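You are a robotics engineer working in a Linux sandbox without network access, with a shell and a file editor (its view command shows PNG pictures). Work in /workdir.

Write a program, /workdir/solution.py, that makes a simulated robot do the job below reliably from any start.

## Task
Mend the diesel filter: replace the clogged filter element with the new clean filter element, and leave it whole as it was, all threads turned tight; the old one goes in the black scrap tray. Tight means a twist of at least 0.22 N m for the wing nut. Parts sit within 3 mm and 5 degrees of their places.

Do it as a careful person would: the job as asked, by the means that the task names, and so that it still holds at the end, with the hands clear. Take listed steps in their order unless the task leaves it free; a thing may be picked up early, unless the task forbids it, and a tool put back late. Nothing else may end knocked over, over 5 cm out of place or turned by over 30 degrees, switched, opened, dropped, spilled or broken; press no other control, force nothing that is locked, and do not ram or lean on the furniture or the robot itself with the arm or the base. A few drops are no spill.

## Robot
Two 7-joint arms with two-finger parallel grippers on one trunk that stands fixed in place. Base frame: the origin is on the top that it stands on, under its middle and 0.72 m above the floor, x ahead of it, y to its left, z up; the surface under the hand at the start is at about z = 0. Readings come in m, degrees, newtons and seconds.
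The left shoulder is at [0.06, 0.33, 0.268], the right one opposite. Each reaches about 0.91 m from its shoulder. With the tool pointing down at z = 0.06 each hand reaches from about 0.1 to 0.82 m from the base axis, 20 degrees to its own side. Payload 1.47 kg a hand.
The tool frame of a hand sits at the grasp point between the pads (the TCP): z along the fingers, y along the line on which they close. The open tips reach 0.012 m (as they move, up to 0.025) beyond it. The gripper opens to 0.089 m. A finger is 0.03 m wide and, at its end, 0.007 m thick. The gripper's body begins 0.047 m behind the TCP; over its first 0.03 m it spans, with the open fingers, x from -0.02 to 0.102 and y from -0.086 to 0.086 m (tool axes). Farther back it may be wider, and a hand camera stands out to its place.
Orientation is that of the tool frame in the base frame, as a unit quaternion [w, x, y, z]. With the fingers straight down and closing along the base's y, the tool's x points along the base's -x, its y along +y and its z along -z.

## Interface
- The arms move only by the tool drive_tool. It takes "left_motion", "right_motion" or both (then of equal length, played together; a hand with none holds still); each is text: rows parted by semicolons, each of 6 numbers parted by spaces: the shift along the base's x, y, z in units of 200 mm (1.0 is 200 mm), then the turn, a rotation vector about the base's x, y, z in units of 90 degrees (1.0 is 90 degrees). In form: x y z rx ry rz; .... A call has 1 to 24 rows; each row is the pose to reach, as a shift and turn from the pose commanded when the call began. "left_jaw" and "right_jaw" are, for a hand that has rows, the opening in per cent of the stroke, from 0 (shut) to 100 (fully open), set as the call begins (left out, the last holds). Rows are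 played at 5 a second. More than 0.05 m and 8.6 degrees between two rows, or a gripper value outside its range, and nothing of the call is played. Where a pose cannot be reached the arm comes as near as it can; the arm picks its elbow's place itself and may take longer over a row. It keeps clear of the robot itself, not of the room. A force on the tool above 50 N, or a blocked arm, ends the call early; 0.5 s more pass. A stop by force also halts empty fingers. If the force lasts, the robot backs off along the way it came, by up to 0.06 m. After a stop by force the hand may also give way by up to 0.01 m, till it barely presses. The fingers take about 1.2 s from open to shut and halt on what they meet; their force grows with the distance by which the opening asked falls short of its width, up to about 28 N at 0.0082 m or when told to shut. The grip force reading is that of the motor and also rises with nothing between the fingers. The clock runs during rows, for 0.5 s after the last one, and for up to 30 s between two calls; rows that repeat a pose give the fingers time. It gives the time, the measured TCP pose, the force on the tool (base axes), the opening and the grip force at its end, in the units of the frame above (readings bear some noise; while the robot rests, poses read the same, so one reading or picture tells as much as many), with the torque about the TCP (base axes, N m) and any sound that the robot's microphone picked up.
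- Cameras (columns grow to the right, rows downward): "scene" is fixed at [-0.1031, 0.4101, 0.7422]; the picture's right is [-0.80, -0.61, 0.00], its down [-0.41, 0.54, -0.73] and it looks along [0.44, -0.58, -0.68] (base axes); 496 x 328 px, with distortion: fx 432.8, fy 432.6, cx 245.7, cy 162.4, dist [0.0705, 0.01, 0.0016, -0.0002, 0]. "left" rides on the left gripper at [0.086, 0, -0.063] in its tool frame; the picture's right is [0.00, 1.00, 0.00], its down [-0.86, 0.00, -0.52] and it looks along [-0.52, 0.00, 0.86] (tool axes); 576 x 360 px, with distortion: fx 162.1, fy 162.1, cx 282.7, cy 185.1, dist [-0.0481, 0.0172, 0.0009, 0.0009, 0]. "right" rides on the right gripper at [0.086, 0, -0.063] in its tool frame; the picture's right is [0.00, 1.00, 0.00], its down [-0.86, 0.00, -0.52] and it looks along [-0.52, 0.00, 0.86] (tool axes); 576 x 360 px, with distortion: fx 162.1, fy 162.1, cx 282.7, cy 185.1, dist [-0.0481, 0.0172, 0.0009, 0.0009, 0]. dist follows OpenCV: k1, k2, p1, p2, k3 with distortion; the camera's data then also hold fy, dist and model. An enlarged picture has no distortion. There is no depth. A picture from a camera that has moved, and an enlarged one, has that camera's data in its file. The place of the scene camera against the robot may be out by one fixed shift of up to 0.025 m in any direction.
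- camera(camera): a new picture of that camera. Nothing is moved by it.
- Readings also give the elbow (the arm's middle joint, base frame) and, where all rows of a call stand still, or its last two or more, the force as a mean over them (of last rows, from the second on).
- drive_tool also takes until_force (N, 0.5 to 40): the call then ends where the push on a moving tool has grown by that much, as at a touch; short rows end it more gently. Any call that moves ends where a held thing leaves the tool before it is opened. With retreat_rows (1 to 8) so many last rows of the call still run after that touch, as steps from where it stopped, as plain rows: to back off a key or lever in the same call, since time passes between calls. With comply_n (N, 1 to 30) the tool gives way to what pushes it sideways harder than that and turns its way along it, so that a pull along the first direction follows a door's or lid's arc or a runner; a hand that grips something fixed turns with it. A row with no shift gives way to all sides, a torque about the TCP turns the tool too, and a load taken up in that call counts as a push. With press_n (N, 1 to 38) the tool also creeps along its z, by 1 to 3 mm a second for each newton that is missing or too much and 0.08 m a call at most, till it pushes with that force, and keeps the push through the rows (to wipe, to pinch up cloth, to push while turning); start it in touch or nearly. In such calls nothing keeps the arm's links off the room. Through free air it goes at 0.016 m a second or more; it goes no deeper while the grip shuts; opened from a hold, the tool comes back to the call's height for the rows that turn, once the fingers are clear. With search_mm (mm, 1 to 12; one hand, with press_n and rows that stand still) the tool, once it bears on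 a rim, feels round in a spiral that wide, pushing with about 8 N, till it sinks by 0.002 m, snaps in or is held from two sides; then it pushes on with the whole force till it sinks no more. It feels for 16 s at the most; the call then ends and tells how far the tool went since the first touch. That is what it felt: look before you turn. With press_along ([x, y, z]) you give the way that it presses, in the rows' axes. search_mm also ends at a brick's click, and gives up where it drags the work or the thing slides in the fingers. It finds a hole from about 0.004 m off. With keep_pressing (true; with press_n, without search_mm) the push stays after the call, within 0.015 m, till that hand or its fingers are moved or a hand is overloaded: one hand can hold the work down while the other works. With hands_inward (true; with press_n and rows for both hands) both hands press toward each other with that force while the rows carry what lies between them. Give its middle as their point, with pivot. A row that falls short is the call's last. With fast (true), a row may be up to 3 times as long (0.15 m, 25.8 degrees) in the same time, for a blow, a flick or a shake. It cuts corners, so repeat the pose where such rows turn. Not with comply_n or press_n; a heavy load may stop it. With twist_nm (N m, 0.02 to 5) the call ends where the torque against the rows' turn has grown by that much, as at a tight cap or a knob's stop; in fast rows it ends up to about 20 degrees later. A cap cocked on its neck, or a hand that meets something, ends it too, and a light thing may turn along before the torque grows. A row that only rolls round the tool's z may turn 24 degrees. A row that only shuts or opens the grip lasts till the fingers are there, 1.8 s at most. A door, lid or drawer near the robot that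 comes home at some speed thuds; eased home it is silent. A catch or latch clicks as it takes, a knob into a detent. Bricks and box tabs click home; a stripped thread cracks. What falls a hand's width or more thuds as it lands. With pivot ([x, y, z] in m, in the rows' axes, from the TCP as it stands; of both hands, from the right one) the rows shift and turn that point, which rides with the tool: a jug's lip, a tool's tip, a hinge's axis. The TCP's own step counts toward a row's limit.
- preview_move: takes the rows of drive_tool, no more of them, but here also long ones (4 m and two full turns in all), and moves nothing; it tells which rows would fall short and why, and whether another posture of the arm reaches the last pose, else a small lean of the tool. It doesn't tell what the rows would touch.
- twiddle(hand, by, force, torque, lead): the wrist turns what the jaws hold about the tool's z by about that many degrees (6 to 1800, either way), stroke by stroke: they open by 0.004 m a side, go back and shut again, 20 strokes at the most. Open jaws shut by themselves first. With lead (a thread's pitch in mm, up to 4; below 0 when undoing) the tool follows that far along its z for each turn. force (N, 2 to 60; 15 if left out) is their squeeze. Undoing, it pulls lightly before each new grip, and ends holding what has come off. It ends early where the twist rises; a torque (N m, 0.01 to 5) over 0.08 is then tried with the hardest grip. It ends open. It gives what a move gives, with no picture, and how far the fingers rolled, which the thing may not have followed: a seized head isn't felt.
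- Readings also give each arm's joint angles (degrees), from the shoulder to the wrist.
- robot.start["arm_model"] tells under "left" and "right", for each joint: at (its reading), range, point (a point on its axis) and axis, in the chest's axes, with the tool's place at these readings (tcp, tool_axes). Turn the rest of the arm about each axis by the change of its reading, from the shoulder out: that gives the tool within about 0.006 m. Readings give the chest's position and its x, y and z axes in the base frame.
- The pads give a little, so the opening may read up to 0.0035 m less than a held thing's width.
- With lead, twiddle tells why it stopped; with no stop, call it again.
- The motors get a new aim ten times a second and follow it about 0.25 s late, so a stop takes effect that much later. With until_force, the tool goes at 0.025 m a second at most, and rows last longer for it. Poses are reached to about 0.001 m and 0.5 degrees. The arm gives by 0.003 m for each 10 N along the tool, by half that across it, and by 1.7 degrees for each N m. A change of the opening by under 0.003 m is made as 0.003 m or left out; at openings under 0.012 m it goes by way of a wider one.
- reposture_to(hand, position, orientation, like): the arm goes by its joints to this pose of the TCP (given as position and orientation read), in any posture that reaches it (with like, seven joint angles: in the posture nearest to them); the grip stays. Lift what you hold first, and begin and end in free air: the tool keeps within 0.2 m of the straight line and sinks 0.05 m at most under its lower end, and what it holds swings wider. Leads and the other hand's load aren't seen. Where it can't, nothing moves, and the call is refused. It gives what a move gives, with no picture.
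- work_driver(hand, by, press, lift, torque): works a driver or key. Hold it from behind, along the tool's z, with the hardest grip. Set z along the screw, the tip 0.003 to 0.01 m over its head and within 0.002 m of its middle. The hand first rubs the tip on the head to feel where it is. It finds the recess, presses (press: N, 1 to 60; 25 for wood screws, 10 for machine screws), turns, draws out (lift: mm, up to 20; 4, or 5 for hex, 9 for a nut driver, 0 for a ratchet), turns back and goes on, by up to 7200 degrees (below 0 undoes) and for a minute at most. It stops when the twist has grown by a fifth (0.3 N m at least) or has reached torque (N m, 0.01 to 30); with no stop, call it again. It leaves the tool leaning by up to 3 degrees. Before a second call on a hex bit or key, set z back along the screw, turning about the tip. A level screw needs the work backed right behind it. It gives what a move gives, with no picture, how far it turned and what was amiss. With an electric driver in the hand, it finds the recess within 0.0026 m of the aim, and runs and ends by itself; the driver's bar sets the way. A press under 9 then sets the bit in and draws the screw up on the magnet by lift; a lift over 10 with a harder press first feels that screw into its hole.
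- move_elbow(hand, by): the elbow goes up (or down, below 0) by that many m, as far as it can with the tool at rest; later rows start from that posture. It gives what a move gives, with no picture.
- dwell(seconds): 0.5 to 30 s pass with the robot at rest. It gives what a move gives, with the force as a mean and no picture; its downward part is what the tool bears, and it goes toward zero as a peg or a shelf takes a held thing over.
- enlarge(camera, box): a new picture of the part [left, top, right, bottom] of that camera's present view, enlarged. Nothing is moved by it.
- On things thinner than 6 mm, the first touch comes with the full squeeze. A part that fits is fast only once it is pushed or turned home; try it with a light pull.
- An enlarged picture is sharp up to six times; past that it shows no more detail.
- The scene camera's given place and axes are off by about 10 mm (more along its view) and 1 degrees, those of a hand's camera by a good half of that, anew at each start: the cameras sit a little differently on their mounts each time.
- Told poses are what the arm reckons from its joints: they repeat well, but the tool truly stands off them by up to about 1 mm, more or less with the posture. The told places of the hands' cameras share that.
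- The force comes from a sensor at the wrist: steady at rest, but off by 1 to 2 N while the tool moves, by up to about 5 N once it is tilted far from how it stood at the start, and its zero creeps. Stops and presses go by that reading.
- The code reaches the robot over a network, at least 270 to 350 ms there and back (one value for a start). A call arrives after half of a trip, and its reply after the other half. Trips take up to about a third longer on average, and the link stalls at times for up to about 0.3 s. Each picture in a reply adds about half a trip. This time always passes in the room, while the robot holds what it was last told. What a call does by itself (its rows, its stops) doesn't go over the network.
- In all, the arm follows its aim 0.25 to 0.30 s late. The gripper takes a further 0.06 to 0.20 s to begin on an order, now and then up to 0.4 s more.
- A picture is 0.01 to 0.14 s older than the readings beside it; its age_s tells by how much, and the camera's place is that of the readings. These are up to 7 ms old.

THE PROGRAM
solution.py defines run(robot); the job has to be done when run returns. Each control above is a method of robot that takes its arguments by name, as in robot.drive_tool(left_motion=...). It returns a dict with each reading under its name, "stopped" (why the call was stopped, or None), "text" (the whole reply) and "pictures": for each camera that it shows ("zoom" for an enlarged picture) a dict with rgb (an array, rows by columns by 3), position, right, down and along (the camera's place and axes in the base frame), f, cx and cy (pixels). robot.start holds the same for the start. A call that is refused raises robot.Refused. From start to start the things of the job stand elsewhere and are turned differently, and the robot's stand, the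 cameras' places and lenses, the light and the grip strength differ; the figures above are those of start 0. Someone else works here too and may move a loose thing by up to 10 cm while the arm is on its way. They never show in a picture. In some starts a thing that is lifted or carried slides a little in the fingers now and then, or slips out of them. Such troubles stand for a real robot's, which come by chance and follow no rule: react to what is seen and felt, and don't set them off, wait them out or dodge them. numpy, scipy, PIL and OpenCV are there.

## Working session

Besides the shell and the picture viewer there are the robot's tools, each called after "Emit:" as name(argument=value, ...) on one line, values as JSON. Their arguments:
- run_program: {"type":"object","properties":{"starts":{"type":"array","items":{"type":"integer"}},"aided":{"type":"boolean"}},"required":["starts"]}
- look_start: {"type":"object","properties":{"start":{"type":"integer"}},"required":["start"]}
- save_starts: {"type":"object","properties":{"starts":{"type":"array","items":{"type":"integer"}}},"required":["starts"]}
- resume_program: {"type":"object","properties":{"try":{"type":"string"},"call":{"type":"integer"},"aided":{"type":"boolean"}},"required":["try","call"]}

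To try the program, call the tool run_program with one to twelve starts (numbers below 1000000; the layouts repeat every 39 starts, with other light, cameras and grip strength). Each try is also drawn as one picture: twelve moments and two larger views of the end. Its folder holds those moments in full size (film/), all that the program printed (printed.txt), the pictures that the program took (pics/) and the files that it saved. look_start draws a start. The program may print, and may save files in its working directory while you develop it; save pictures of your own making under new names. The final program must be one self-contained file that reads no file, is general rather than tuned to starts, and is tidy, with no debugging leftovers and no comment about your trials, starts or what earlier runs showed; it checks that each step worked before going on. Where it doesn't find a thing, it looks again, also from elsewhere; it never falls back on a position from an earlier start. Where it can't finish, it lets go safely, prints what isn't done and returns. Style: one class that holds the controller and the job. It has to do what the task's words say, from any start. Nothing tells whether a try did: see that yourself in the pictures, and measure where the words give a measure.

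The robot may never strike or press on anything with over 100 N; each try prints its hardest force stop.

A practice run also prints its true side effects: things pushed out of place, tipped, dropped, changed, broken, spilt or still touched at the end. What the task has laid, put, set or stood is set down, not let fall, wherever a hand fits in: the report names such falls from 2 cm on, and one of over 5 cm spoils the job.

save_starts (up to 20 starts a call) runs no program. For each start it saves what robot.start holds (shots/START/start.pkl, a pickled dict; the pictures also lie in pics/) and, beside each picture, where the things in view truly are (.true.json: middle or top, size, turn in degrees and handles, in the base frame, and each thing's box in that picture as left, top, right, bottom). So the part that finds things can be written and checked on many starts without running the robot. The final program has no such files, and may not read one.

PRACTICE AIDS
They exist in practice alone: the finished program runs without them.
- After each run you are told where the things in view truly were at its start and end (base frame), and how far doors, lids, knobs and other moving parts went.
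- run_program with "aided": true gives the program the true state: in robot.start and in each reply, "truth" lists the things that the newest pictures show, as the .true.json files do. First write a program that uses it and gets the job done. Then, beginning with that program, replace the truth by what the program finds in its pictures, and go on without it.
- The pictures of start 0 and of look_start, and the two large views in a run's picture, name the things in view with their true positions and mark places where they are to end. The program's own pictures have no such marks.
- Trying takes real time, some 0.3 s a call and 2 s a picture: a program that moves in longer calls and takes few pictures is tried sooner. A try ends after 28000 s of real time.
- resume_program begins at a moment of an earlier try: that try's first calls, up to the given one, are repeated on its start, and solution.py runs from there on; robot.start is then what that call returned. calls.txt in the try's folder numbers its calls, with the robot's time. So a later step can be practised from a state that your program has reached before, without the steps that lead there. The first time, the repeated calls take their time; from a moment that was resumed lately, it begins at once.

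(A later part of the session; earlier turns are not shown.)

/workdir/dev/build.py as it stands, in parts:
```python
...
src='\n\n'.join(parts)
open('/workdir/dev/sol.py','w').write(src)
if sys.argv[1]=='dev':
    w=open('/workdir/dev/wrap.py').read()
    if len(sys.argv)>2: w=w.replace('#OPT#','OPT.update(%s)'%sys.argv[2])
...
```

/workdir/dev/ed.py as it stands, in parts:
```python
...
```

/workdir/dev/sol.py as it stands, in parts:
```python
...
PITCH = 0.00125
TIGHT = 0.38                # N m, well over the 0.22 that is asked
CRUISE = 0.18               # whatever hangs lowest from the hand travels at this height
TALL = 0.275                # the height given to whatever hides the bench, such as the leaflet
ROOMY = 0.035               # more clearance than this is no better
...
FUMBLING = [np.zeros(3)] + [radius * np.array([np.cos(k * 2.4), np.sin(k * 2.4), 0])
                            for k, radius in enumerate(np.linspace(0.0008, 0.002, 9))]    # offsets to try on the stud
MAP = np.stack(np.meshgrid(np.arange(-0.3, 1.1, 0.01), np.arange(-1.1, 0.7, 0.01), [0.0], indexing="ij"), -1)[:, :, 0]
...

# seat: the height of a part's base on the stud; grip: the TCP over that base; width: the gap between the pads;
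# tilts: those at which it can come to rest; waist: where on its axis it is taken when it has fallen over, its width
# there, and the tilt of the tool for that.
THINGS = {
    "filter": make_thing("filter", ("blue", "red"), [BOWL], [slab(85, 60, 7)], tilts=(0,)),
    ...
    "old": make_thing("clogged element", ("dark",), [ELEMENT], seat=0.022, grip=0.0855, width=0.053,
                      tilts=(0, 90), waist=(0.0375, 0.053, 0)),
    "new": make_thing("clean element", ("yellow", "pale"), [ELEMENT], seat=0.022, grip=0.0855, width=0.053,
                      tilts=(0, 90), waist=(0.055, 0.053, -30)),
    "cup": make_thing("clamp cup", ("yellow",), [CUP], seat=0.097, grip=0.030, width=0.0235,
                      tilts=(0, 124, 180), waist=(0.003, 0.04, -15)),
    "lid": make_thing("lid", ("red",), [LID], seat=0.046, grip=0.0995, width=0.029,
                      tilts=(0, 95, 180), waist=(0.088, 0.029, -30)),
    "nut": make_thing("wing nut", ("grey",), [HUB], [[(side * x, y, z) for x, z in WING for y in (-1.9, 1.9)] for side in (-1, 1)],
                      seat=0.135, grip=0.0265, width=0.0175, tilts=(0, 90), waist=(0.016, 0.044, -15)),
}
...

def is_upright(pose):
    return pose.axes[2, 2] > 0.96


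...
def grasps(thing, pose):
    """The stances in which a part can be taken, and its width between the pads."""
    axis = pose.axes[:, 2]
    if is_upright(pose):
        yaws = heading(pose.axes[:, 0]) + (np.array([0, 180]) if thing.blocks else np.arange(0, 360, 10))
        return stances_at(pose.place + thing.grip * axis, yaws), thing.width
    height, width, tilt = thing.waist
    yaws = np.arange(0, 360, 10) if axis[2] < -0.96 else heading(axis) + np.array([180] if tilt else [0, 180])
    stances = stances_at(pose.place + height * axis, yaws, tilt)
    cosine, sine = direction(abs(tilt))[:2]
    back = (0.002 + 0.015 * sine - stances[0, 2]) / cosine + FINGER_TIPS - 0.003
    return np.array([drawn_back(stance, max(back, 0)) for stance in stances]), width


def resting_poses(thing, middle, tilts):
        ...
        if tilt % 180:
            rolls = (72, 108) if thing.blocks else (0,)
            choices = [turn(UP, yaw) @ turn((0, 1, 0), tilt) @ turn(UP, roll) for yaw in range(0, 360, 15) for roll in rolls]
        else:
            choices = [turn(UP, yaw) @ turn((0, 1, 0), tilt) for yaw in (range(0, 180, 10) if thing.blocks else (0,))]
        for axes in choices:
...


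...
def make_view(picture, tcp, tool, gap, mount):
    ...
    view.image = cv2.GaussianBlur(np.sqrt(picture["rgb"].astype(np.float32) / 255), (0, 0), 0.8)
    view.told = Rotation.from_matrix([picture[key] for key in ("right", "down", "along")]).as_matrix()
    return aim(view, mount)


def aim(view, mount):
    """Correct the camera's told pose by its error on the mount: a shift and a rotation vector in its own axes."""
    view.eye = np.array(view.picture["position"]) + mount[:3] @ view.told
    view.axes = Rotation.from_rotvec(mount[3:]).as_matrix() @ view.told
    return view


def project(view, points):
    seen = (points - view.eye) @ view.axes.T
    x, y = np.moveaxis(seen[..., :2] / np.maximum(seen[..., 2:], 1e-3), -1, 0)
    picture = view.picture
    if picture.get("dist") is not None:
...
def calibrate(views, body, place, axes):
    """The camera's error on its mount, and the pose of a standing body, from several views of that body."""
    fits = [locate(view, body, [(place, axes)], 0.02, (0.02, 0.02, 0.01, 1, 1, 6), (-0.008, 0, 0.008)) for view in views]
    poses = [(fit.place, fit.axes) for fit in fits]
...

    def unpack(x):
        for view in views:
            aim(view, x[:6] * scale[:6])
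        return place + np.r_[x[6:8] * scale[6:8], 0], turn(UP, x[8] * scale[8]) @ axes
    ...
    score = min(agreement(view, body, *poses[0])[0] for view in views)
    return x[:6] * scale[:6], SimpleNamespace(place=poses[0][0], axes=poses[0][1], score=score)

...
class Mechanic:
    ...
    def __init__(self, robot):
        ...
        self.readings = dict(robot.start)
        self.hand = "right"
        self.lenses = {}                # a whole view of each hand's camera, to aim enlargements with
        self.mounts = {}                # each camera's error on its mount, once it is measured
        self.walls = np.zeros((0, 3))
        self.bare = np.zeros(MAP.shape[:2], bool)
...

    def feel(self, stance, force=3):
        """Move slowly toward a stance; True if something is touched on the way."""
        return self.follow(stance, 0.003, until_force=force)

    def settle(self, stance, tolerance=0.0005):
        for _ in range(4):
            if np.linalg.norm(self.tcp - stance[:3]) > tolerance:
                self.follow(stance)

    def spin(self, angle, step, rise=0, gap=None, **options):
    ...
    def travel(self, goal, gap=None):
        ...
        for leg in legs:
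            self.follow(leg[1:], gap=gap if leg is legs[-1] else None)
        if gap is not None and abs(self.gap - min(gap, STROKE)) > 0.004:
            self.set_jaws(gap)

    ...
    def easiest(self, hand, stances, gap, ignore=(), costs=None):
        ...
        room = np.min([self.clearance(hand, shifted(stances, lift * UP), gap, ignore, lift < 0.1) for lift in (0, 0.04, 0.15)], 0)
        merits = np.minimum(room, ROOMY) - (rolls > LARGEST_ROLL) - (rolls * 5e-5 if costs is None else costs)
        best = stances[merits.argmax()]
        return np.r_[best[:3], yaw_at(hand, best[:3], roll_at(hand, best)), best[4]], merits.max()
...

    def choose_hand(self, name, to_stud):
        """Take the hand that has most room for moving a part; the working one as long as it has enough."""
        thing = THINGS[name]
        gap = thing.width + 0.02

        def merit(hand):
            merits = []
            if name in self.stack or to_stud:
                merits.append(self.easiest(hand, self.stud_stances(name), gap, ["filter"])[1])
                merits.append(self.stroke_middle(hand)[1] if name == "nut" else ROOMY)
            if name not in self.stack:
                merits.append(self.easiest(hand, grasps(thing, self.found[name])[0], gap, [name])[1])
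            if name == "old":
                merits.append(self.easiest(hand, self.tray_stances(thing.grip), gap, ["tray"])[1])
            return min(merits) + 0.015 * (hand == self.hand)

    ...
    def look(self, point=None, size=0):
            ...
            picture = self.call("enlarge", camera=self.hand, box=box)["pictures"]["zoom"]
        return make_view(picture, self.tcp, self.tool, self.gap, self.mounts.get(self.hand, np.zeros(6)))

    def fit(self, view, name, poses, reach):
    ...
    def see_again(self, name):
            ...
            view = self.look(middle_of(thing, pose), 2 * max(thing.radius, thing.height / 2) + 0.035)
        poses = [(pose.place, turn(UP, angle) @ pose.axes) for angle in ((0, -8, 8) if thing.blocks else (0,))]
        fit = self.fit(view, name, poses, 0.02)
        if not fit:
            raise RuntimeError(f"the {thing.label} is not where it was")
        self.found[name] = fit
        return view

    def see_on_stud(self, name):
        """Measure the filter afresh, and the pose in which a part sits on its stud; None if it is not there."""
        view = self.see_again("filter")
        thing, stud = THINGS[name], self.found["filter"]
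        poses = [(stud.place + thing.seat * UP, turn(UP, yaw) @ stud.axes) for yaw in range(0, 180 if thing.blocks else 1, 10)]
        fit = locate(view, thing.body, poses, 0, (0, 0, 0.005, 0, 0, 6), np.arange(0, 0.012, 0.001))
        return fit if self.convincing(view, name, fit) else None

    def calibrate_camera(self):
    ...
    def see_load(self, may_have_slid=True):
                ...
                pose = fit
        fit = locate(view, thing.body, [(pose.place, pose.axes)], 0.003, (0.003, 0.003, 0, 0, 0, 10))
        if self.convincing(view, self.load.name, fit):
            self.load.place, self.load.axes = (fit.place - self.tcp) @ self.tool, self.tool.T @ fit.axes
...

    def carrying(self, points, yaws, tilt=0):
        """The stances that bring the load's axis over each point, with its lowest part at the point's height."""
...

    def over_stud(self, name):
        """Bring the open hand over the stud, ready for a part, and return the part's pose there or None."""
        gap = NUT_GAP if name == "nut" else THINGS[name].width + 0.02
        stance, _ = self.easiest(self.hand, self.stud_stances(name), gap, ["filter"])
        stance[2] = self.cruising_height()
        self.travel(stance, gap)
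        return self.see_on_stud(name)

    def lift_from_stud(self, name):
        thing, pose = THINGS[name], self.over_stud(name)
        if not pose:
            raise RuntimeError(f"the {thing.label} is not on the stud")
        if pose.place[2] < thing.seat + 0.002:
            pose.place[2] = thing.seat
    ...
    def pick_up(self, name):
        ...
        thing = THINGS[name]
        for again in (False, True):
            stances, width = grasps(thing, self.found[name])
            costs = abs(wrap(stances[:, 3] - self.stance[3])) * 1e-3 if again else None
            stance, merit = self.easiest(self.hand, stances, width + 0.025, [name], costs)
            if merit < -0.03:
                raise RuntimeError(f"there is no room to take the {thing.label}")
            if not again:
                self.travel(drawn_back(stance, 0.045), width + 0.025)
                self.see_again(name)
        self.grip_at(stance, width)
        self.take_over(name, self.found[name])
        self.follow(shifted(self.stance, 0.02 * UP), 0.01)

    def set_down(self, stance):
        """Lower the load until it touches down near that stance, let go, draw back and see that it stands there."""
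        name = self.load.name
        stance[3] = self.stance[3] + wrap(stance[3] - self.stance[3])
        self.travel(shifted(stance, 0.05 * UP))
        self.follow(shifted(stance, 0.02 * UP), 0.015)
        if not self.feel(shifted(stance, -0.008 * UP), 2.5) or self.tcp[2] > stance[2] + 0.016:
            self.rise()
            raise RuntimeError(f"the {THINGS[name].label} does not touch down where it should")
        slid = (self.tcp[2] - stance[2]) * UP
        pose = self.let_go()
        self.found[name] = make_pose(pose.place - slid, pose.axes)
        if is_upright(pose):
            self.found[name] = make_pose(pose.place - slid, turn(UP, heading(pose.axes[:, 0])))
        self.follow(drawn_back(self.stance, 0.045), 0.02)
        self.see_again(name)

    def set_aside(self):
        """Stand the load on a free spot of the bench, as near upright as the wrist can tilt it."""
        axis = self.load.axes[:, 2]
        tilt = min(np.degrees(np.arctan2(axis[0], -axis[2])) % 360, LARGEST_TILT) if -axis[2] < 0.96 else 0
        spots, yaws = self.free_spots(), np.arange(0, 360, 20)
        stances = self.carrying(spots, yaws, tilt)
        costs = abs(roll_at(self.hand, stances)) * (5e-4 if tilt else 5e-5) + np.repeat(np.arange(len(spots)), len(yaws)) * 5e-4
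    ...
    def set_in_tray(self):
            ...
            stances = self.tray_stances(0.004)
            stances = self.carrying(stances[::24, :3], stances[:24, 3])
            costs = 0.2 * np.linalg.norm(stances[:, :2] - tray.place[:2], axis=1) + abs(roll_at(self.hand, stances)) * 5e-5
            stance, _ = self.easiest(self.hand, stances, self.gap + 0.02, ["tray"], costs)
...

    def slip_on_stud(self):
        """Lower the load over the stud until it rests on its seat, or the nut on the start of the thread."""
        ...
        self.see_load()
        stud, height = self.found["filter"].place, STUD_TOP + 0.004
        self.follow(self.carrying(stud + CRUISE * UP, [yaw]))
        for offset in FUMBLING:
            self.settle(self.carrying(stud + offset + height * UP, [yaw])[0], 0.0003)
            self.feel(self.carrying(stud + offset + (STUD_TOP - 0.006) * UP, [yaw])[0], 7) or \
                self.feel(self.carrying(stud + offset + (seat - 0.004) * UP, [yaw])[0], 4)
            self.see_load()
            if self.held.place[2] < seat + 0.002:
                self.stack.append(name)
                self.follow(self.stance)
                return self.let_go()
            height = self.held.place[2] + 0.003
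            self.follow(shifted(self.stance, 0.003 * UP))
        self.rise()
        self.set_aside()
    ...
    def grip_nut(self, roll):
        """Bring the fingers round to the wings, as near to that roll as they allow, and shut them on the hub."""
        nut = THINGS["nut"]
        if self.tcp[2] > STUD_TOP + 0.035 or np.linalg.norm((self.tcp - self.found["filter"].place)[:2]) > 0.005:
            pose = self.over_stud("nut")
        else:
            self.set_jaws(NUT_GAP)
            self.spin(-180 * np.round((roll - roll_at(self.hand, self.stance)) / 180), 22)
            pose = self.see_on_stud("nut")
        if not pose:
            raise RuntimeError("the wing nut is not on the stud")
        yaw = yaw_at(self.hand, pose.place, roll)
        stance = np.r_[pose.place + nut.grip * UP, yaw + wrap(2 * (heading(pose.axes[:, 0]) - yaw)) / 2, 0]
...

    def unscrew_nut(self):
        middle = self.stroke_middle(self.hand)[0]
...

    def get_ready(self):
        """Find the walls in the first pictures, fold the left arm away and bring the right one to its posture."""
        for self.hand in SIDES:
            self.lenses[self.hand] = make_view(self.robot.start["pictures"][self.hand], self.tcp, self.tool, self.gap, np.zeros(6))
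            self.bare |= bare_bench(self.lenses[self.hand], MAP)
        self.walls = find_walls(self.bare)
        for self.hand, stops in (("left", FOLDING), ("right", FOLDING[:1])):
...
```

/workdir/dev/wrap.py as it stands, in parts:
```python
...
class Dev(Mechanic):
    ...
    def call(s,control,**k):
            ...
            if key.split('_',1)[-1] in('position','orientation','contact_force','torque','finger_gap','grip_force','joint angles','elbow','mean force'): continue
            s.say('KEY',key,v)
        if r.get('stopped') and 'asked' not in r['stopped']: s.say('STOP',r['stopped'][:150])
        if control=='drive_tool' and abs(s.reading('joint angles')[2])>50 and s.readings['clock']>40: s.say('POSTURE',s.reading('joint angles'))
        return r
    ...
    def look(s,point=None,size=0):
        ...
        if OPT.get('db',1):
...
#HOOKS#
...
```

```bash
cd /workdir && cp -r src src_v1 && cat > dev/e2.py <<'EOF'
import sys; sys.path.insert(0,'/workdir/dev')
from ed import edit
edit('/workdir/src/b_vision.py',
('''    view.told = Rotation.from_matrix([picture[key] for key in ("right", "down", "along")]).as_matrix()
    return aim(view, mount)


def aim(view, mount):
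    """Correct the camera's told pose by its error on the mount: a shift and a rotation vector in its own axes."""
    view.eye = np.array(view.picture["position"]) + mount[:3] @ view.told
    view.axes = Rotation.from_rotvec(mount[3:]).as_matrix() @ view.told
    return view
''','''    return aim(view, mount)


def told_mount(picture, tcp, tool):
    """A mount is a camera's pose in the tool's frame: its position and a rotation vector."""
    axes = np.array([picture[key] for key in ("right", "down", "along")])
    return np.r_[(picture["position"] - tcp) @ tool, Rotation.from_matrix((axes @ tool).T).as_rotvec()]


def aim(view, mount):
    view.mount, view.eye = mount, view.tcp + view.tool @ mount[:3]
    view.axes = (view.tool @ Rotation.from_rotvec(mount[3:]).as_matrix()).T
    return view
'''),
('''    """The camera's error on its mount, and the pose of a standing body, from several views of that body."""
''','''    """The camera's true mount, and the pose of a standing body, from several views of that body."""
    told = views[0].mount
'''),
("aim(view, x[:6] * scale[:6])","aim(view, told + x[:6] * scale[:6])"),
("    return x[:6] * scale[:6], SimpleNamespace","    return views[0].mount, SimpleNamespace"),
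)
EOF
python3 dev/e2.py && python3 dev/build.py dev && cat > dev/t9.py <<'EOF'
import sys; sys.path.insert(0,'/workdir/dev')
from sol import *
np.set_printoptions(precision=3,suppress=True,linewidth=200)
for name,com in (('nut',0.0105),('cup',0.0055),('lid',0.048)):
    t=THINGS[name]; h=ConvexHull(t.points); c=np.array([0,0,com]); out={}
    pts=t.points
    if name=='nut':
        pts=np.vstack([pts]+[np.array(b)/1000 for b in t.blocks]); h=ConvexHull(pts)
    for eq in h.equations:
        p=c-(eq[:3]@c+eq[3])*eq[:3]
        if (h.equations[:,:3]@p+h.equations[:,3]).max()<2e-5:
            up=-eq[:3]; tilt=np.degrees(np.arccos(up[2])); roll=np.degrees(np.arctan2(up[1],-up[0]))
            out[(round(tilt),round(roll) if name=='nut' else 0)]=round(-(eq[:3]@c+eq[3])*1000,1)
    print(name,out)
EOF
python3 dev/t9.py
```

```text
nut {(123, 90): np.float64(8.4), (46, 170): np.float64(13.7), (48, 161): np.float64(13.7), (90, 108): np.float64(9.0), (49, -24): np.float64(13.7), (123, -90): np.float64(8.4), (46, 5): np.float64(13.7), (47, 15): np.float64(13.7), (90, 72): np.float64(9.0), (46, -5): np.float64(13.7), (47, -15): np.float64(13.7), (90, -72): np.float64(9.0), (46, -170): np.float64(13.7), (48, -161): np.float64(13.7), (90, -108): np.float64(9.0), (49, 24): np.float64(13.7), (102, 0): np.float64(23.0), (46, 0): np.float64(13.8), (180, 180): np.float64(12.5), (90, -92): np.float64(9.0), (90, -102): np.float64(9.0), (90, -83): np.float64(9.0), (90, -73): np.float64(9.0), (46, -180): np.float64(13.7), (102, -180): np.float64(23.0), (90, 83): np.float64(9.0), (90, 73): np.float64(9.0), (0, 0): np.float64(10.5), (90, 92): np.float64(9.0), (90, 102): np.float64(9.0)}
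cup {(124, 0): np.float64(15.8), (180, 0): np.float64(10.5), (0, 0): np.float64(5.5)}
lid {(95, 0): np.float64(35.4), (125, 0): np.float64(37.5), (126, 0): np.float64(37.5), (0, 0): np.float64(48.0), (180, 0): np.float64(41.0)}
```

```bash
cd /workdir && cat > dev/e3.py <<'EOF'
import sys; sys.path.insert(0,'/workdir/dev')
from ed import edit
edit('/workdir/src/a_head.py',
('''TIGHT = 0.38                # N m, well over the 0.22 that is asked
''','''TIGHT = 0.38                # N m, well over the 0.22 that is asked
FIRM = 0.28                 # N m, enough where further turning adds no more
'''),
("np.linspace(0.0008, 0.002, 9)","np.linspace(0.001, 0.002, 5)"),
('''# seat: the height of a part's base on the stud; grip: the TCP over that base; width: the gap between the pads;
# tilts: those at which it can come to rest; waist: where on its axis it is taken when it has fallen over, its width
# there, and the tilt of the tool for that.
''','''# seat: the height of a part's base on the stud; grip: the TCP over that base; width: the gap between the pads;
# tilts: those at which it can come to rest; waist: where on its axis it is taken when it has fallen over, its width
# there, and the tilt of the tool for that; leans: further tilts of the tool for taking it upright in a narrow place.
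'''),
("tilts=(0, 90), waist=(0.0375, 0.053, 0)),","tilts=(0, 90), waist=(0.0375, 0.053, 0), leans=(-35, -20, 20, 35)),"),
("tilts=(0, 90), waist=(0.055, 0.053, -30)),","tilts=(0, 90), waist=(0.048, 0.053, -30), leans=(-35, -20, 20, 35)),"),
("tilts=(0, 124, 180), waist=(0.003, 0.04, -15)),","tilts=(0, 124, 180), waist=(0.003, 0.04, -15), leans=()),"),
("tilts=(0, 95, 180), waist=(0.088, 0.029, -30)),","tilts=(0, 93), waist=(0.04, 0.069, -30), leans=()),"),
("tilts=(0, 90), waist=(0.016, 0.044, -15)),","tilts=(0, 90, 123), waist=(0.016, 0.044, -15), leans=()),"),
('''    axis = pose.axes[:, 2]
    if is_upright(pose):
        yaws = heading(pose.axes[:, 0]) + (np.array([0, 180]) if thing.blocks else np.arange(0, 360, 10))
        return stances_at(pose.place + thing.grip * axis, yaws), thing.width
    height, width, tilt = thing.waist
    yaws = np.arange(0, 360, 10) if axis[2] < -0.96 else heading(axis) + np.array([180] if tilt else [0, 180])
    stances = stances_at(pose.place + height * axis, yaws, tilt)
    cosine, sine = direction(abs(tilt))[:2]
    back = (0.002 + 0.015 * sine - stances[0, 2]) / cosine + FINGER_TIPS - 0.003
    return np.array([drawn_back(stance, max(back, 0)) for stance in stances]), width
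''','''    axis, all_round = pose.axes[:, 2], np.arange(0, 360, 10)
    height, width, tilt = thing.waist

    def at_waist(yaws, tilt):
        stances = stances_at(pose.place + height * axis, yaws, tilt)
        cosine, sine = direction(abs(tilt))[:2]
        off_the_bench = (0.002 + 0.015 * sine - stances[0, 2]) / cosine + FINGER_TIPS - 0.003
        return np.array([drawn_back(stance, max(off_the_bench, 0.008)) for stance in stances])

    if is_upright(pose):
        yaws = heading(pose.axes[:, 0]) + (np.array([0, 180]) if thing.blocks else all_round)
        leaning = [at_waist(yaws, lean) for lean in thing.leans]
        return np.vstack([stances_at(pose.place + thing.grip * axis, yaws), *leaning]), thing.width
    return at_waist(all_round if axis[2] < -0.96 else heading(axis) + np.array([180] if tilt else [0, 180]), tilt), width
'''),
('''            rolls = (72, 108) if thing.blocks else (0,)
''','''            rolls = ((72, 108) if tilt == 90 else (90,)) if thing.blocks else (0,)
'''),
("range(0, 180, 10) if thing.blocks","range(0, 180, 6) if thing.blocks"),
('''def is_upright(pose):
    return pose.axes[2, 2] > 0.96
''','''def tilt_of(pose):
    return np.degrees(np.arccos(np.clip(pose.axes[2, 2], -1, 1)))


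def is_upright(pose):
    return tilt_of(pose) < 15
'''),
)
edit('/workdir/src/c_job.py',
('''        self.hand = "right"
        self.lenses = {}                # a whole view of each hand's camera, to aim enlargements with
        self.mounts = {}                # each camera's error on its mount, once it is measured
''','''        self.lenses = {}                # the first view of each hand's camera, to aim enlargements with
        for self.hand in SIDES:
            picture = robot.start["pictures"][self.hand]
            self.lenses[self.hand] = make_view(picture, self.tcp, self.tool, self.gap, told_mount(picture, self.tcp, self.tool))
        self.mounts = {}                # each camera's true mount, once it is measured
'''),
('''    def feel(self, stance, force=3):
        """Move slowly toward a stance; True if something is touched on the way."""
        return self.follow(stance, 0.003, until_force=force)

    def settle(self, stance, tolerance=0.0005):
        for _ in range(4):
            if np.linalg.norm(self.tcp - stance[:3]) > tolerance:
                self.follow(stance)
''','''    def feel(self, stance, force=3, step=0.003):
        """Move slowly toward a stance; True if something is touched on the way."""
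        return self.follow(stance, step, until_force=force)

    def settle(self, stance):
        for _ in range(3):
            if np.linalg.norm(self.tcp - stance[:3]) > 0.0006:
                self.follow(stance)

    def raise_elbow(self):
        """Bring the arm back into one upright plane if its elbow has drifted aside."""
        if np.linalg.norm(self.reading("elbow") - arm_balls(self.hand, self.stance[None])[0, 6, :3]) > 0.06:
            self.call("move_elbow", hand=self.hand, by=0.3)
'''),
('''            self.follow(leg[1:], gap=gap if leg is legs[-1] else None)
''','''            self.follow(leg[1:], gap=gap if leg is legs[-1] else None)
            self.raise_elbow()
'''),
('''        merits = np.minimum(room, ROOMY) - (rolls > LARGEST_ROLL) - (rolls * 5e-5 if costs is None else costs)
''','''        costs = rolls * 5e-5 + abs(stances[:, 4]) * 1e-3 if costs is None else costs
        merits = np.minimum(room, ROOMY) - (rolls > LARGEST_ROLL) - costs
'''),
('''    def choose_hand(self, name, to_stud):''','''    def room_at_tray(self, hand):
        return self.easiest(hand, self.tray_stances(THINGS["old"].grip), 0.075, ["tray"])[1]

    def choose_hand(self, name, to_stud):'''),
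('''                merits.append(self.easiest(hand, self.tray_stances(thing.grip), gap, ["tray"])[1])
''','''                merits.append(max(self.room_at_tray(hand), 0 if name in self.stack else -1))
'''),
("self.mounts.get(self.hand, np.zeros(6)))\n","self.mounts.get(self.hand, self.lenses[self.hand].mount))\n"),
('''        thing = THINGS[name]
        body = filter_body(self.stack) if name == "filter" else thing.body
        standing = name in ("filter", "tray")
        fit = locate(view, body, poses, reach, (0.02, 0.02, 0 if standing else 0.005, 0, 0, 6))
        lowest = points_of(thing, fit)[:, 2].min()
        if not standing and abs(lowest) < 0.002:
            fit = refine(view, body, fit.place - lowest * UP, fit.axes, (0.005, 0.005, 0, 0, 0, 3))
        return fit if self.convincing(view, name, fit) else None

    def convincing(self, view, name, fit):
        return fit.score > 0.35 and (name == "filter" or colour_share(view, THINGS[name], fit) > 0.3)
''','''        body = filter_body(self.stack) if name == "filter" else THINGS[name].body
        fit = locate(view, body, poses, reach, (0.02, 0.02, 0, 0, 0, 6))
        if name not in ("filter", "tray"):
            propped = refine(view, body, fit.place, fit.axes, (0.005, 0.005, 0.005, 4, 4, 4), (6, 4, 3, 2))
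            if propped.score > fit.score + 0.1:
                fit = propped
        return fit if self.convincing(view, name, fit) else None

    def convincing(self, view, name, fit, least=0.35):
        return fit.score > least and (name == "filter" or colour_share(view, THINGS[name], fit) > 0.3)
'''),
('''        poses = [(pose.place, turn(UP, angle) @ pose.axes) for angle in ((0, -8, 8) if thing.blocks else (0,))]
        fit = self.fit(view, name, poses, 0.02)
        if not fit:
            raise RuntimeError(f"the {thing.label} is not where it was")
        self.found[name] = fit
        return view

    def see_on_stud(self, name):
        """Measure the filter afresh, and the pose in which a part sits on its stud; None if it is not there."""
        view = self.see_again("filter")
        thing, stud = THINGS[name], self.found["filter"]
        poses = [(stud.place + thing.seat * UP, turn(UP, yaw) @ stud.axes) for yaw in range(0, 180 if thing.blocks else 1, 10)]
        fit = locate(view, thing.body, poses, 0, (0, 0, 0.005, 0, 0, 6), np.arange(0, 0.012, 0.001))
        return fit if self.convincing(view, name, fit) else None
''','''        if name in ("filter", "tray"):
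            fits = [self.fit(view, name, [(pose.place, turn(UP, angle) @ pose.axes) for angle in (0, -8, 8)], 0.02)]
        else:
            fits = [self.fit(view, name, resting_poses(thing, middle_of(thing, pose), [tilt]), 0.02) for tilt in thing.tilts]
        if not any(fits):
            raise RuntimeError(f"the {thing.label} is not where it was")
        self.found[name] = max(filter(None, fits), key=lambda fit: fit.score)
        return view

    def on_stud(self, view, name):
        """The pose in which the view shows a part on the stud, at its seat or caught above it; None if it does not."""
        thing, stud = THINGS[name], self.found["filter"]
        poses = [(stud.place + thing.seat * UP, turn(UP, yaw) @ stud.axes) for yaw in range(0, 180 if thing.blocks else 1, 4)]
        fit = locate(view, thing.body, poses, 0, (0, 0, 0.005, 0, 0, 6), np.arange(0, 0.012, 0.001))
        if self.convincing(view, name, fit, 0.3):
            return fit
        fit = locate(view, thing.body, poses[::3], 0.004, (0.003, 0.003, 0.005, 4, 4, 6), np.arange(0, 0.04, 0.002))
        return fit if self.convincing(view, name, fit) else None
'''),
('''        fit = locate(view, thing.body, [(pose.place, pose.axes)], 0.003, (0.003, 0.003, 0, 0, 0, 10))
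''','''        poses = [(pose.place, turn(UP, angle) @ pose.axes) for angle in (range(-28, 29, 4) if thing.blocks else (0,))]
        fit = locate(view, thing.body, poses, 0.003, (0.003, 0.003, 0, 0, 0, 6))
'''),
('''    def over_stud(self, name):
        """Bring the open hand over the stud, ready for a part, and return the part's pose there or None."""
        gap = NUT_GAP if name == "nut" else THINGS[name].width + 0.02
        stance, _ = self.easiest(self.hand, self.stud_stances(name), gap, ["filter"])
        stance[2] = self.cruising_height()
        self.travel(stance, gap)
        return self.see_on_stud(name)

    def lift_from_stud(self, name):
        thing, pose = THINGS[name], self.over_stud(name)
        if not pose:
            raise RuntimeError(f"the {thing.label} is not on the stud")
''','''    def go_over_stud(self, name):
        gap = NUT_GAP if name == "nut" else THINGS[name].width + 0.02
        stance, _ = self.easiest(self.hand, self.stud_stances(name), gap, ["filter"])
        stance[2] = self.cruising_height()
        self.travel(stance, gap)

    def inspect(self, name):
        """Bring the open hand over the stud, measure the filter afresh and return the pose of its top part."""
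        self.go_over_stud(name)
        pose = self.on_stud(self.see_again("filter"), name)
        if not pose:
            self.stack.remove(name)
            raise RuntimeError(f"the {THINGS[name].label} is not on the stud")
        return pose

    def lift_from_stud(self, name):
        thing, pose = THINGS[name], self.inspect(name)
'''),
('''        for again in (False, True):
            stances, width = grasps(thing, self.found[name])
            costs = abs(wrap(stances[:, 3] - self.stance[3])) * 1e-3 if again else None
            stance, merit = self.easiest(self.hand, stances, width + 0.025, [name], costs)
            if merit < -0.03:
                raise RuntimeError(f"there is no room to take the {thing.label}")
            if not again:
                self.travel(drawn_back(stance, 0.045), width + 0.025)
                self.see_again(name)
        self.grip_at(stance, width)
''','''        stances, width = grasps(thing, self.found[name])
        for _ in range(3):
            stance, merit = self.easiest(self.hand, stances, width + 0.025, [name])
            if merit < -0.06:
                raise RuntimeError(f"there is no room to take the {thing.label}")
            self.travel(drawn_back(stance, 0.055), width + 0.025)
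            self.see_again(name)
            stances, width = grasps(thing, self.found[name])
            nearest = stances[abs(wrap(stances[:, 3:] - stance[3:])).sum(1).argmin()]
            nearest[3] = self.stance[3] + wrap(nearest[3] - self.stance[3])
            if np.all(abs(nearest[3:] - self.stance[3:]) < 20) and self.gap > width + 0.015:
                break
        else:
            raise RuntimeError(f"the views of the {thing.label} do not agree")
        self.grip_at(nearest, width)
'''),
('''        self.travel(shifted(stance, 0.05 * UP))
        self.follow(shifted(stance, 0.02 * UP), 0.015)
        if not self.feel(shifted(stance, -0.008 * UP), 2.5) or self.tcp[2] > stance[2] + 0.016:
            self.rise()
            raise RuntimeError(f"the {THINGS[name].label} does not touch down where it should")
        slid = (self.tcp[2] - stance[2]) * UP
        pose = self.let_go()
        self.found[name] = make_pose(pose.place - slid, pose.axes)
        if is_upright(pose):
            self.found[name] = make_pose(pose.place - slid, turn(UP, heading(pose.axes[:, 0])))
        self.follow(drawn_back(self.stance, 0.045), 0.02)
''','''        self.travel(shifted(stance, 0.09 * UP))
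        touched = self.feel(shifted(stance, 0.02 * UP), 6, 0.005) or self.feel(shifted(stance, -0.008 * UP), 2.5)
        if not touched or self.tcp[2] > stance[2] + 0.018:
            self.bare &= np.linalg.norm((MAP - self.held.place)[..., :2], axis=-1) > 0.05
            raise RuntimeError(f"the {THINGS[name].label} does not touch down where it should")
        slid = (self.tcp[2] - stance[2]) * UP
        pose = self.let_go()
        self.found[name] = make_pose(pose.place - slid, pose.axes)
        self.follow(drawn_back(self.stance, 0.055), 0.02)
'''),
('''        axis = self.load.axes[:, 2]
        tilt = min(np.degrees(np.arctan2(axis[0], -axis[2])) % 360, LARGEST_TILT) if -axis[2] < 0.96 else 0
        spots, yaws = self.free_spots(), np.arange(0, 360, 20)
''','''        tilt = min(self.righting_tilt(), LARGEST_TILT)
        spots, yaws = self.free_spots(), np.arange(0, 360, 20)
'''),
('''    def carrying(self, points, yaws, tilt=0):''','''    def righting_tilt(self):
        """The tilt of the tool at which the load is upright."""
        axis = self.load.axes[:, 2]
        tilt = (np.degrees(np.arctan2(axis[0], -axis[2])) + 50) % 360 - 50
        return tilt if abs(tilt) > 10 else 0

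    def carrying(self, points, yaws, tilt=0):'''),
('''            stances = self.carrying(stances[::24, :3], stances[:24, 3])
''','''            stances = self.carrying(stances[::24, :3], stances[:24, 3], self.stance[4])
'''),
('''        stud, height = self.found["filter"].place, STUD_TOP + 0.004
        self.follow(self.carrying(stud + CRUISE * UP, [yaw]))
        for offset in FUMBLING:
            self.settle(self.carrying(stud + offset + height * UP, [yaw])[0], 0.0003)
            self.feel(self.carrying(stud + offset + (STUD_TOP - 0.006) * UP, [yaw])[0], 7) or \\
                self.feel(self.carrying(stud + offset + (seat - 0.004) * UP, [yaw])[0], 4)
            self.see_load()
            if self.held.place[2] < seat + 0.002:
                self.stack.append(name)
                self.follow(self.stance)
                return self.let_go()
            height = self.held.place[2] + 0.003
            self.follow(shifted(self.stance, 0.003 * UP))
''','''        stud, height = self.found["filter"].place, STUD_TOP + 0.012
        self.follow(self.carrying(stud + CRUISE * UP, [yaw]))
        for offset in FUMBLING:
            self.settle(self.carrying(stud + offset + height * UP, [yaw])[0])
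            self.lower_till_it_rests(self.carrying(stud + offset + (seat - 0.006) * UP, [yaw])[0])
            self.see_load()
            if self.held.place[2] < min(seat + 0.012, STUD_TOP - 0.005):
                self.stack.append(name)
                return self.let_go()
            height = self.held.place[2] + 0.003
            self.follow(shifted(self.stance, 0.003 * UP))
'''),
('''    def slip_on_stud(self):''','''    def lower_till_it_rests(self, stance):
        """Feel down toward a stance, and go on past mere rubbing for as long as the load still sinks."""
        self.feel(stance, 4, 0.002)
        for _ in range(4):
            before = self.tcp[2]
            if not self.feel(stance, 7, 0.002):
                raise RuntimeError(f"nothing bears the {THINGS[self.load.name].label} where its seat should be")
            if self.tcp[2] > before - 0.001:
                return

    def slip_on_stud(self):'''),
('''        nut = THINGS["nut"]
        if self.tcp[2] > STUD_TOP + 0.035 or np.linalg.norm((self.tcp - self.found["filter"].place)[:2]) > 0.005:
            pose = self.over_stud("nut")
        else:
            self.set_jaws(NUT_GAP)
            self.spin(-180 * np.round((roll - roll_at(self.hand, self.stance)) / 180), 22)
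            pose = self.see_on_stud("nut")
        if not pose:
            raise RuntimeError("the wing nut is not on the stud")
''','''        nut, pose = THINGS["nut"], None
        if self.tcp[2] < STUD_TOP + 0.035 and np.linalg.norm((self.tcp - self.found["filter"].place)[:2]) < 0.005:
            self.set_jaws(NUT_GAP)
            self.spin(-180 * np.round((roll - roll_at(self.hand, self.stance)) / 180), 22)
            pose = self.on_stud(self.see_again("filter"), "nut")
        pose = pose or self.inspect("nut")
'''),
)
s=open('/workdir/src/c_job.py').read()
a=s.index('    def unscrew_nut(self):'); b=s.index('    def get_ready(self):')
s=s[:a]+'''    def pull_at_nut(self):
        """Try the nut with a light pull; True if it has come off the stud."""
        start = self.stance
        self.feel(shifted(start, 0.005 * UP), 5, 0.001)
        if self.tcp[2] > start[2] + 0.002 and not self.feel(shifted(start, 0.018 * UP), 10, 0.002):
            return True
        self.feel(start, 5, 0.001)
        return False

    def unscrew_nut(self):
        middle = self.stroke_middle(self.hand)[0]
        for _ in range(24):
            pose = self.grip_nut(middle + 30)
            place, axes = (pose.place - self.tcp) @ self.tool, self.tool.T @ pose.axes
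            stroke = roll_at(self.hand, self.stance) - middle + 90
            if pose.place[2] < THREAD_START - 0.0025:
                self.wind(stroke, 20)
                continue
            if not self.pull_at_nut():
                self.wind(stroke, 7.6, twist_nm=0.2)
                if not self.pull_at_nut():
                    continue
            self.take_over("nut", make_pose(self.tcp + self.tool @ place, self.tool @ axes))
            return self.rise()
        raise RuntimeError("the wing nut does not come off")

    def snug_up(self, last_roll):
        """Tighten by small steps; True once the nut holds back hard enough, False if it needs a new grip."""
        twists = [0, 0]
        while len(twists) < 18 and roll_at(self.hand, self.stance) < last_roll:
            self.wind(-3.5, 2)
            twists.append(self.twist())
            if twists[-1] > TIGHT or min(twists[-3:]) > FIRM:
                return True
        return False

    def tighten_nut(self):
        self.put_on("nut")
        middle = self.stroke_middle(self.hand)[0]
        for _ in range(24):
            self.grip_nut(middle - 30)
            stroke = max(roll_at(self.hand, self.stance) - middle - 90, -180)
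            if self.wind(stroke, 7.6, twist_nm=0.15) and self.snug_up(middle + 120):
                self.set_jaws(NUT_GAP)
                if self.inspect("nut").place[2] < THINGS["nut"].seat + 0.0025:
                    return
                self.unscrew_nut()
                raise RuntimeError("the wing nut came fast before it was down on the lid")
        raise RuntimeError("the wing nut does not come tight")

    # ------------------------------------------------------------ the job

    def track_down(self, name):
        """Find whatever has been lost from sight; a dropped part may have fallen back onto the stud."""
        self.search("filter", *(["tray"] if name == "old" else []))
        if name not in self.found and name not in self.stack and not self.load:
            self.go_over_stud(name)
            if self.on_stud(self.look(self.found["filter"].place + 0.11 * UP, 0.11), name):
                self.stack.append(name)
            else:
                self.search(name)

    def take_off(self, name):
        """Bring a part from the stud to the bench, or the clogged element to the scrap tray."""
        self.track_down(name)
        for _ in range(4):
            if name in self.found and (name != "old" or self.lies_in_tray(name)):
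                return
            if not self.load:
                self.choose_hand(name, to_stud=False)
                if name not in self.stack:
                    self.pick_up(name)
                elif name == "nut":
                    self.unscrew_nut()
                else:
                    self.lift_from_stud(name)
            if name == "old" and self.room_at_tray(self.hand) >= min(0, max(map(self.room_at_tray, SIDES))):
                self.set_in_tray()
            else:
                self.set_aside()
        raise RuntimeError(f"the {THINGS[name].label} does not come to its place")

    def put_on(self, name):
        """Bring a part from the bench to its seat, standing it up first if it has fallen over."""
        thing = THINGS[name]
        self.track_down(name)
        for _ in range(7):
            if name in self.stack:
                if self.inspect(name).place[2] < (THREAD_START if name == "nut" else thing.seat) + 0.0025:
                    return
                self.lift_from_stud(name)
            elif not self.load:
                self.choose_hand(name, to_stud=is_upright(self.found[name]))
                self.pick_up(name)
            if self.righting_tilt() or self.easiest(self.hand, self.stud_stances(name), self.gap, ["filter"])[1] < -0.01:
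                self.set_aside()
            else:
                self.slip_on_stud()
        raise RuntimeError(f"the {thing.label} does not come to its seat")

'''+s[b:]
open('/workdir/src/c_job.py','w').write(s)
edit('/workdir/src/c_job.py',
('''        for self.hand in SIDES:
            self.lenses[self.hand] = make_view(self.robot.start["pictures"][self.hand], self.tcp, self.tool, self.gap, np.zeros(6))
            self.bare |= bare_bench(self.lenses[self.hand], MAP)
''','''        for view in self.lenses.values():
            self.bare |= bare_bench(view, MAP)
'''))
edit('/workdir/dev/wrap.py',
('''        if control=='drive_tool' and abs(s.reading('joint angles')[2])>50 and s.readings['clock']>40: s.say('POSTURE',s.reading('joint angles'))
''','''        if control=='move_elbow': s.say('elbow',s.reading('joint angles'))
'''),
("            s.say('KEY',key,v)","            if control!='move_elbow': s.say('KEY',key,v)"),
("mount=s.mounts.get(s.hand,np.zeros(6))","mount=v.mount"),
("def convincing(s,view,name,fit):\n        ok=super().convincing(view,name,fit)","def convincing(s,view,name,fit,least=0.35):\n        ok=super().convincing(view,name,fit,least)"),
("'roll %.0f merit %.0f'%(roll_at(hand,r[0]),r[1]*1000)","'roll %.0f tilt %.0f merit %.0f'%(roll_at(hand,r[0]),r[0][4],r[1]*1000)"),
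("def feel(s,stance,force=3):\n        r=super().feel(stance,force)","def feel(s,stance,force=3,step=0.003):\n        r=super().feel(stance,force,step)"),
("mm(s.mounts[s.hand])","mm(s.mounts[s.hand]-s.lenses[s.hand].mount)"),
)
EOF
python3 dev/e3.py && python3 dev/build.py dev && cat > dev/t10.py <<'EOF'
import sys,json,pickle; sys.path.insert(0,'/workdir/dev')
from sol import *
np.set_printoptions(precision=3,suppress=True,linewidth=200)
class R:
    Refused=Exception
def mech(s):
    th={}
    for c in ('scene','left','right'):
        for t in json.load(open(f'/workdir/shots/{s}/pics/000_{c}.true.json'))['things']: th[t['name']]=t
    r=R(); r.start=pickle.load(open(f'/workdir/shots/{s}/start.pkl','rb'))
    m=Mechanic(r)
    for v in m.lenses.values(): m.bare|=bare_bench(v,MAP)
    m.walls=find_walls(m.bare)
    for k,n in (('filter','filter bowl'),('new','clean filter element'),('tray','black scrap tray')):
        if n in th: m.found[k]=make_pose(np.r_[th[n]['centre'][:2],0],turn(UP,th[n]['yaw']))
    return m,th
if __name__=='__main__':
  for s in range(39):
    m,th=mech(s)
    out='%2d new %s'%(s,m.found['new'].place[:2] if 'new' in m.found else None)
    for h in SIDES:
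        out+=' | '+h[0]
        if 'filter' in m.found: out+=' stud %3.0f nut %3.0f'%(1000*m.easiest(h,m.stud_stances('new'),0.073,['filter'])[1],1000*m.stroke_middle(h)[1])
        if 'tray' in m.found: out+=' tray %4.0f'%(1000*m.room_at_tray(h))
        if 'new' in m.found:
            st,w=grasps(THINGS['new'],m.found['new']); b,me=m.easiest(h,st,w+0.025,['new']); b0,me0=m.easiest(h,st[:36],w+0.025,['new'])
            out+=' new0 %4.0f new %4.0f roll %4.0f tilt %3.0f'%(me0*1000,me*1000,roll_at(h,b),b[4])
    print(out)
EOF
python3 dev/t10.py
```

```text
 0 new [0.344 0.205] | r stud  35 nut  35 tray   35 new0   35 new   35 roll    4 tilt   0 | l stud  35 nut  35 tray   35 new0   35 new   35 roll   -2 tilt   0
 1 new [ 0.052 -0.139] | r stud  35 nut  35 tray   35 new0   -3 new    2 roll   36 tilt -20 | l stud  35 nut  35 tray -135 new0   27 new   27 roll   43 tilt   0
 2 new [0.088 0.077] | r stud   4 nut  35 tray   35 new0   34 new   34 roll   23 tilt   0 | l stud -12 nut -13 tray  -84 new0   29 new   29 roll -127 tilt   0
 3 new [0.286 0.177] | r stud  35 nut  35 tray   18 new0   35 new   35 roll    2 tilt   0 | l stud  35 nut  35 tray   29 new0   35 new   35 roll    2 tilt   0
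 4 new [0.347 0.088] | r stud  34 nut  35 tray   35 new0   35 new   35 roll    1 tilt   0 | l stud  34 nut  35 tray   35 new0   35 new   35 roll    5 tilt   0
 5 new [0.215 0.03 ] | r stud  35 nut  35 tray   35 new0   35 new   35 roll   -4 tilt   0 | l stud  26 nut  35 tray    3 new0   35 new   35 roll   -4 tilt   0
 6 new [ 0.176 -0.02 ] | r stud  15 nut  35 tray   35 new0   34 new   34 roll   22 tilt   0 | l stud  -1 nut   1 tray  -93 new0   35 new   35 roll   -9 tilt   0
 7 new [0.196 0.006] | r stud  35 nut  35 tray   35 new0   35 new   35 roll    3 tilt   0 | l stud  30 nut  35 tray -136 new0   35 new   35 roll   -2 tilt   0
 8 new [0.37  0.116] | r stud  35 nut  35 tray  -29 new0   35 new   35 roll   -2 tilt   0 | l stud  35 nut  35 tray   35 new0   35 new   35 roll   -2 tilt   0
 9 new [0.095 0.185] | r stud  35 nut  35 new0  -20 new    1 roll  147 tilt -20 | l stud  35 nut  35 new0  -38 new   13 roll   14 tilt -20
10 new [0.267 0.15 ] | r stud  35 nut  35 tray   24 new0   35 new   35 roll    3 tilt   0 | l stud  35 nut  35 tray   25 new0   35 new   35 roll    5 tilt   0
11 new [0.161 0.148] | r stud  35 nut  35 tray   25 new0   15 new   15 roll   -3 tilt   0 | l stud  35 nut  35 tray   33 new0   12 new   12 roll   -2 tilt   0
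12 new [ 0.102 -0.019] | r stud   3 nut  35 tray   35 new0   18 new   18 roll  102 tilt   0 | l stud -19 nut -14 tray  -17 new0   20 new   20 roll  -63 tilt   0
13 new [ 0.347 -0.135] | r stud   4 nut  35 tray   35 new0   35 new   35 roll    2 tilt   0 | l stud -12 nut -11 tray  -39 new0   34 new   34 roll   20 tilt   0
14 new [0.187 0.334] | r stud  35 nut  35 new0  -40 new  -14 roll   88 tilt -20 | l stud  35 nut  35 new0  -53 new   -0 roll    1 tilt -35
15 new [0.335 0.15 ] | r stud  35 nut  35 tray   24 new0   35 new   35 roll   -2 tilt   0 | l stud  35 nut  35 tray   32 new0   35 new   35 roll    5 tilt   0
16 new [ 0.221 -0.08 ] | r stud  35 nut  35 tray   35 new0   35 new   35 roll    4 tilt   0 | l stud  35 nut  35 tray -101 new0   35 new   35 roll   -2 tilt   0
17 new [ 0.302 -0.233] | r stud  16 nut  35 tray   35 new0   35 new   35 roll   -2 tilt   0 | l stud   0 nut   2 tray  -50 new0   35 new   35 roll   -1 tilt   0
18 new [0.224 0.304] | r stud  35 nut  35 tray   14 new0  -10 new   10 roll   90 tilt -20 | l stud  35 nut  35 tray   35 new0  -25 new   15 roll   -4 tilt -20
19 new [ 0.269 -0.06 ] | r stud  15 nut  35 tray   35 new0   35 new   35 roll   -5 tilt   0 | l stud   7 nut   0 tray -165 new0   35 new   35 roll    1 tilt   0
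20 new [0.167 0.046] | r stud  35 nut  35 tray   19 new0   35 new   35 roll   -2 tilt   0 | l stud  35 nut  35 tray  -34 new0   33 new   33 roll   35 tilt   0
21 new [0.199 0.153] | r stud  35 nut  35 tray   35 new0   26 new   26 roll    4 tilt   0 | l stud  35 nut  35 tray   35 new0   27 new   27 roll   -2 tilt   0
22 new [0.138 0.195] | r stud  34 nut  35 tray    7 new0  -26 new    9 roll  127 tilt -20 | l stud  34 nut  35 tray    7 new0  -33 new   15 roll   -4 tilt -20
23 new [ 0.209 -0.241] | r stud  35 nut  35 tray   35 new0  -18 new  -14 roll   30 tilt -20 | l stud  35 nut  35 tray -140 new0  -14 new  -11 roll   45 tilt  20
24 new [0.219 0.327] | r stud  35 nut  35 tray   -1 new0  -18 new    5 roll  102 tilt -20 | l stud  35 nut  35 tray   31 new0  -30 new   15 roll    5 tilt -20
25 new [0.147 0.006] | r stud  35 nut  35 tray   10 new0   33 new   33 roll   39 tilt   0 | l stud  17 nut  26 tray  -14 new0   32 new   32 roll  -51 tilt   0
26 new [0.404 0.101] | r stud  -3 nut   3 tray   21 new0   35 new   35 roll    3 tilt   0 | l stud  17 nut  35 tray   35 new0   35 new   35 roll   -2 tilt   0
27 new [0.215 0.264] | r stud  35 nut  35 new0  -13 new   12 roll   68 tilt -20 | l stud  35 nut  35 new0  -22 new   15 roll   -0 tilt -20
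28 new [ 0.095 -0.048] | r stud  35 nut  35 tray   35 new0   23 new   23 roll  117 tilt   0 | l stud  35 nut  35 tray  -43 new0   26 new   26 roll  -51 tilt   0
29 new [0.406 0.138] | r stud  35 nut  35 new0   35 new   35 roll   -3 tilt   0 | l stud  35 nut  35 new0   35 new   35 roll    4 tilt   0
30 new [0.045 0.125] | r stud  35 nut  35 tray   31 new0   25 new   25 roll  -37 tilt   0 | l stud  35 nut  35 tray   35 new0    8 new    8 roll  -23 tilt   0
31 new [0.11  0.129] | r stud  35 nut  35 tray   28 new0   25 new   25 roll   15 tilt   0 | l stud  35 nut  35 tray   26 new0   11 new   13 roll    5 tilt -20
32 new [0.29  0.338] | r stud  35 nut  35 new0   -6 new   15 roll   -5 tilt  20 | l stud  35 nut  35 new0   32 new   32 roll   -4 tilt   0
33 new [0.202 0.232] | r stud  35 nut  35 tray   13 new0  -16 new    9 roll  117 tilt -20 | l stud  35 nut  35 tray   35 new0  -19 new   15 roll    6 tilt -20
34 new [0.258 0.038] | r stud  35 nut  35 tray   35 new0   35 new   35 roll    2 tilt   0 | l stud  35 nut  35 tray  -87 new0   35 new   35 roll    4 tilt   0
35 new [0.256 0.238] | r stud  35 nut  35 tray   17 new0   25 new   25 roll   -0 tilt   0 | l stud  35 nut  35 tray   16 new0   19 new   19 roll    4 tilt   0
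36 new [0.171 0.045] | r stud  35 nut  35 tray   35 new0   32 new   32 roll  -11 tilt   0 | l stud  35 nut  35 tray   35 new0   32 new   32 roll  -54 tilt   0
37 new [0.191 0.049] | r stud  35 nut  35 tray   -2 new0   35 new   35 roll    5 tilt   0 | l stud  22 nut  31 tray   -4 new0   35 new   35 roll   -1 tilt   0
38 new [0.194 0.156] | r stud  35 nut  35 tray   21 new0   21 new   21 roll   -4 tilt   0 | l stud  35 nut  35 tray   30 new0   22 new   22 roll   -1 tilt   0
```

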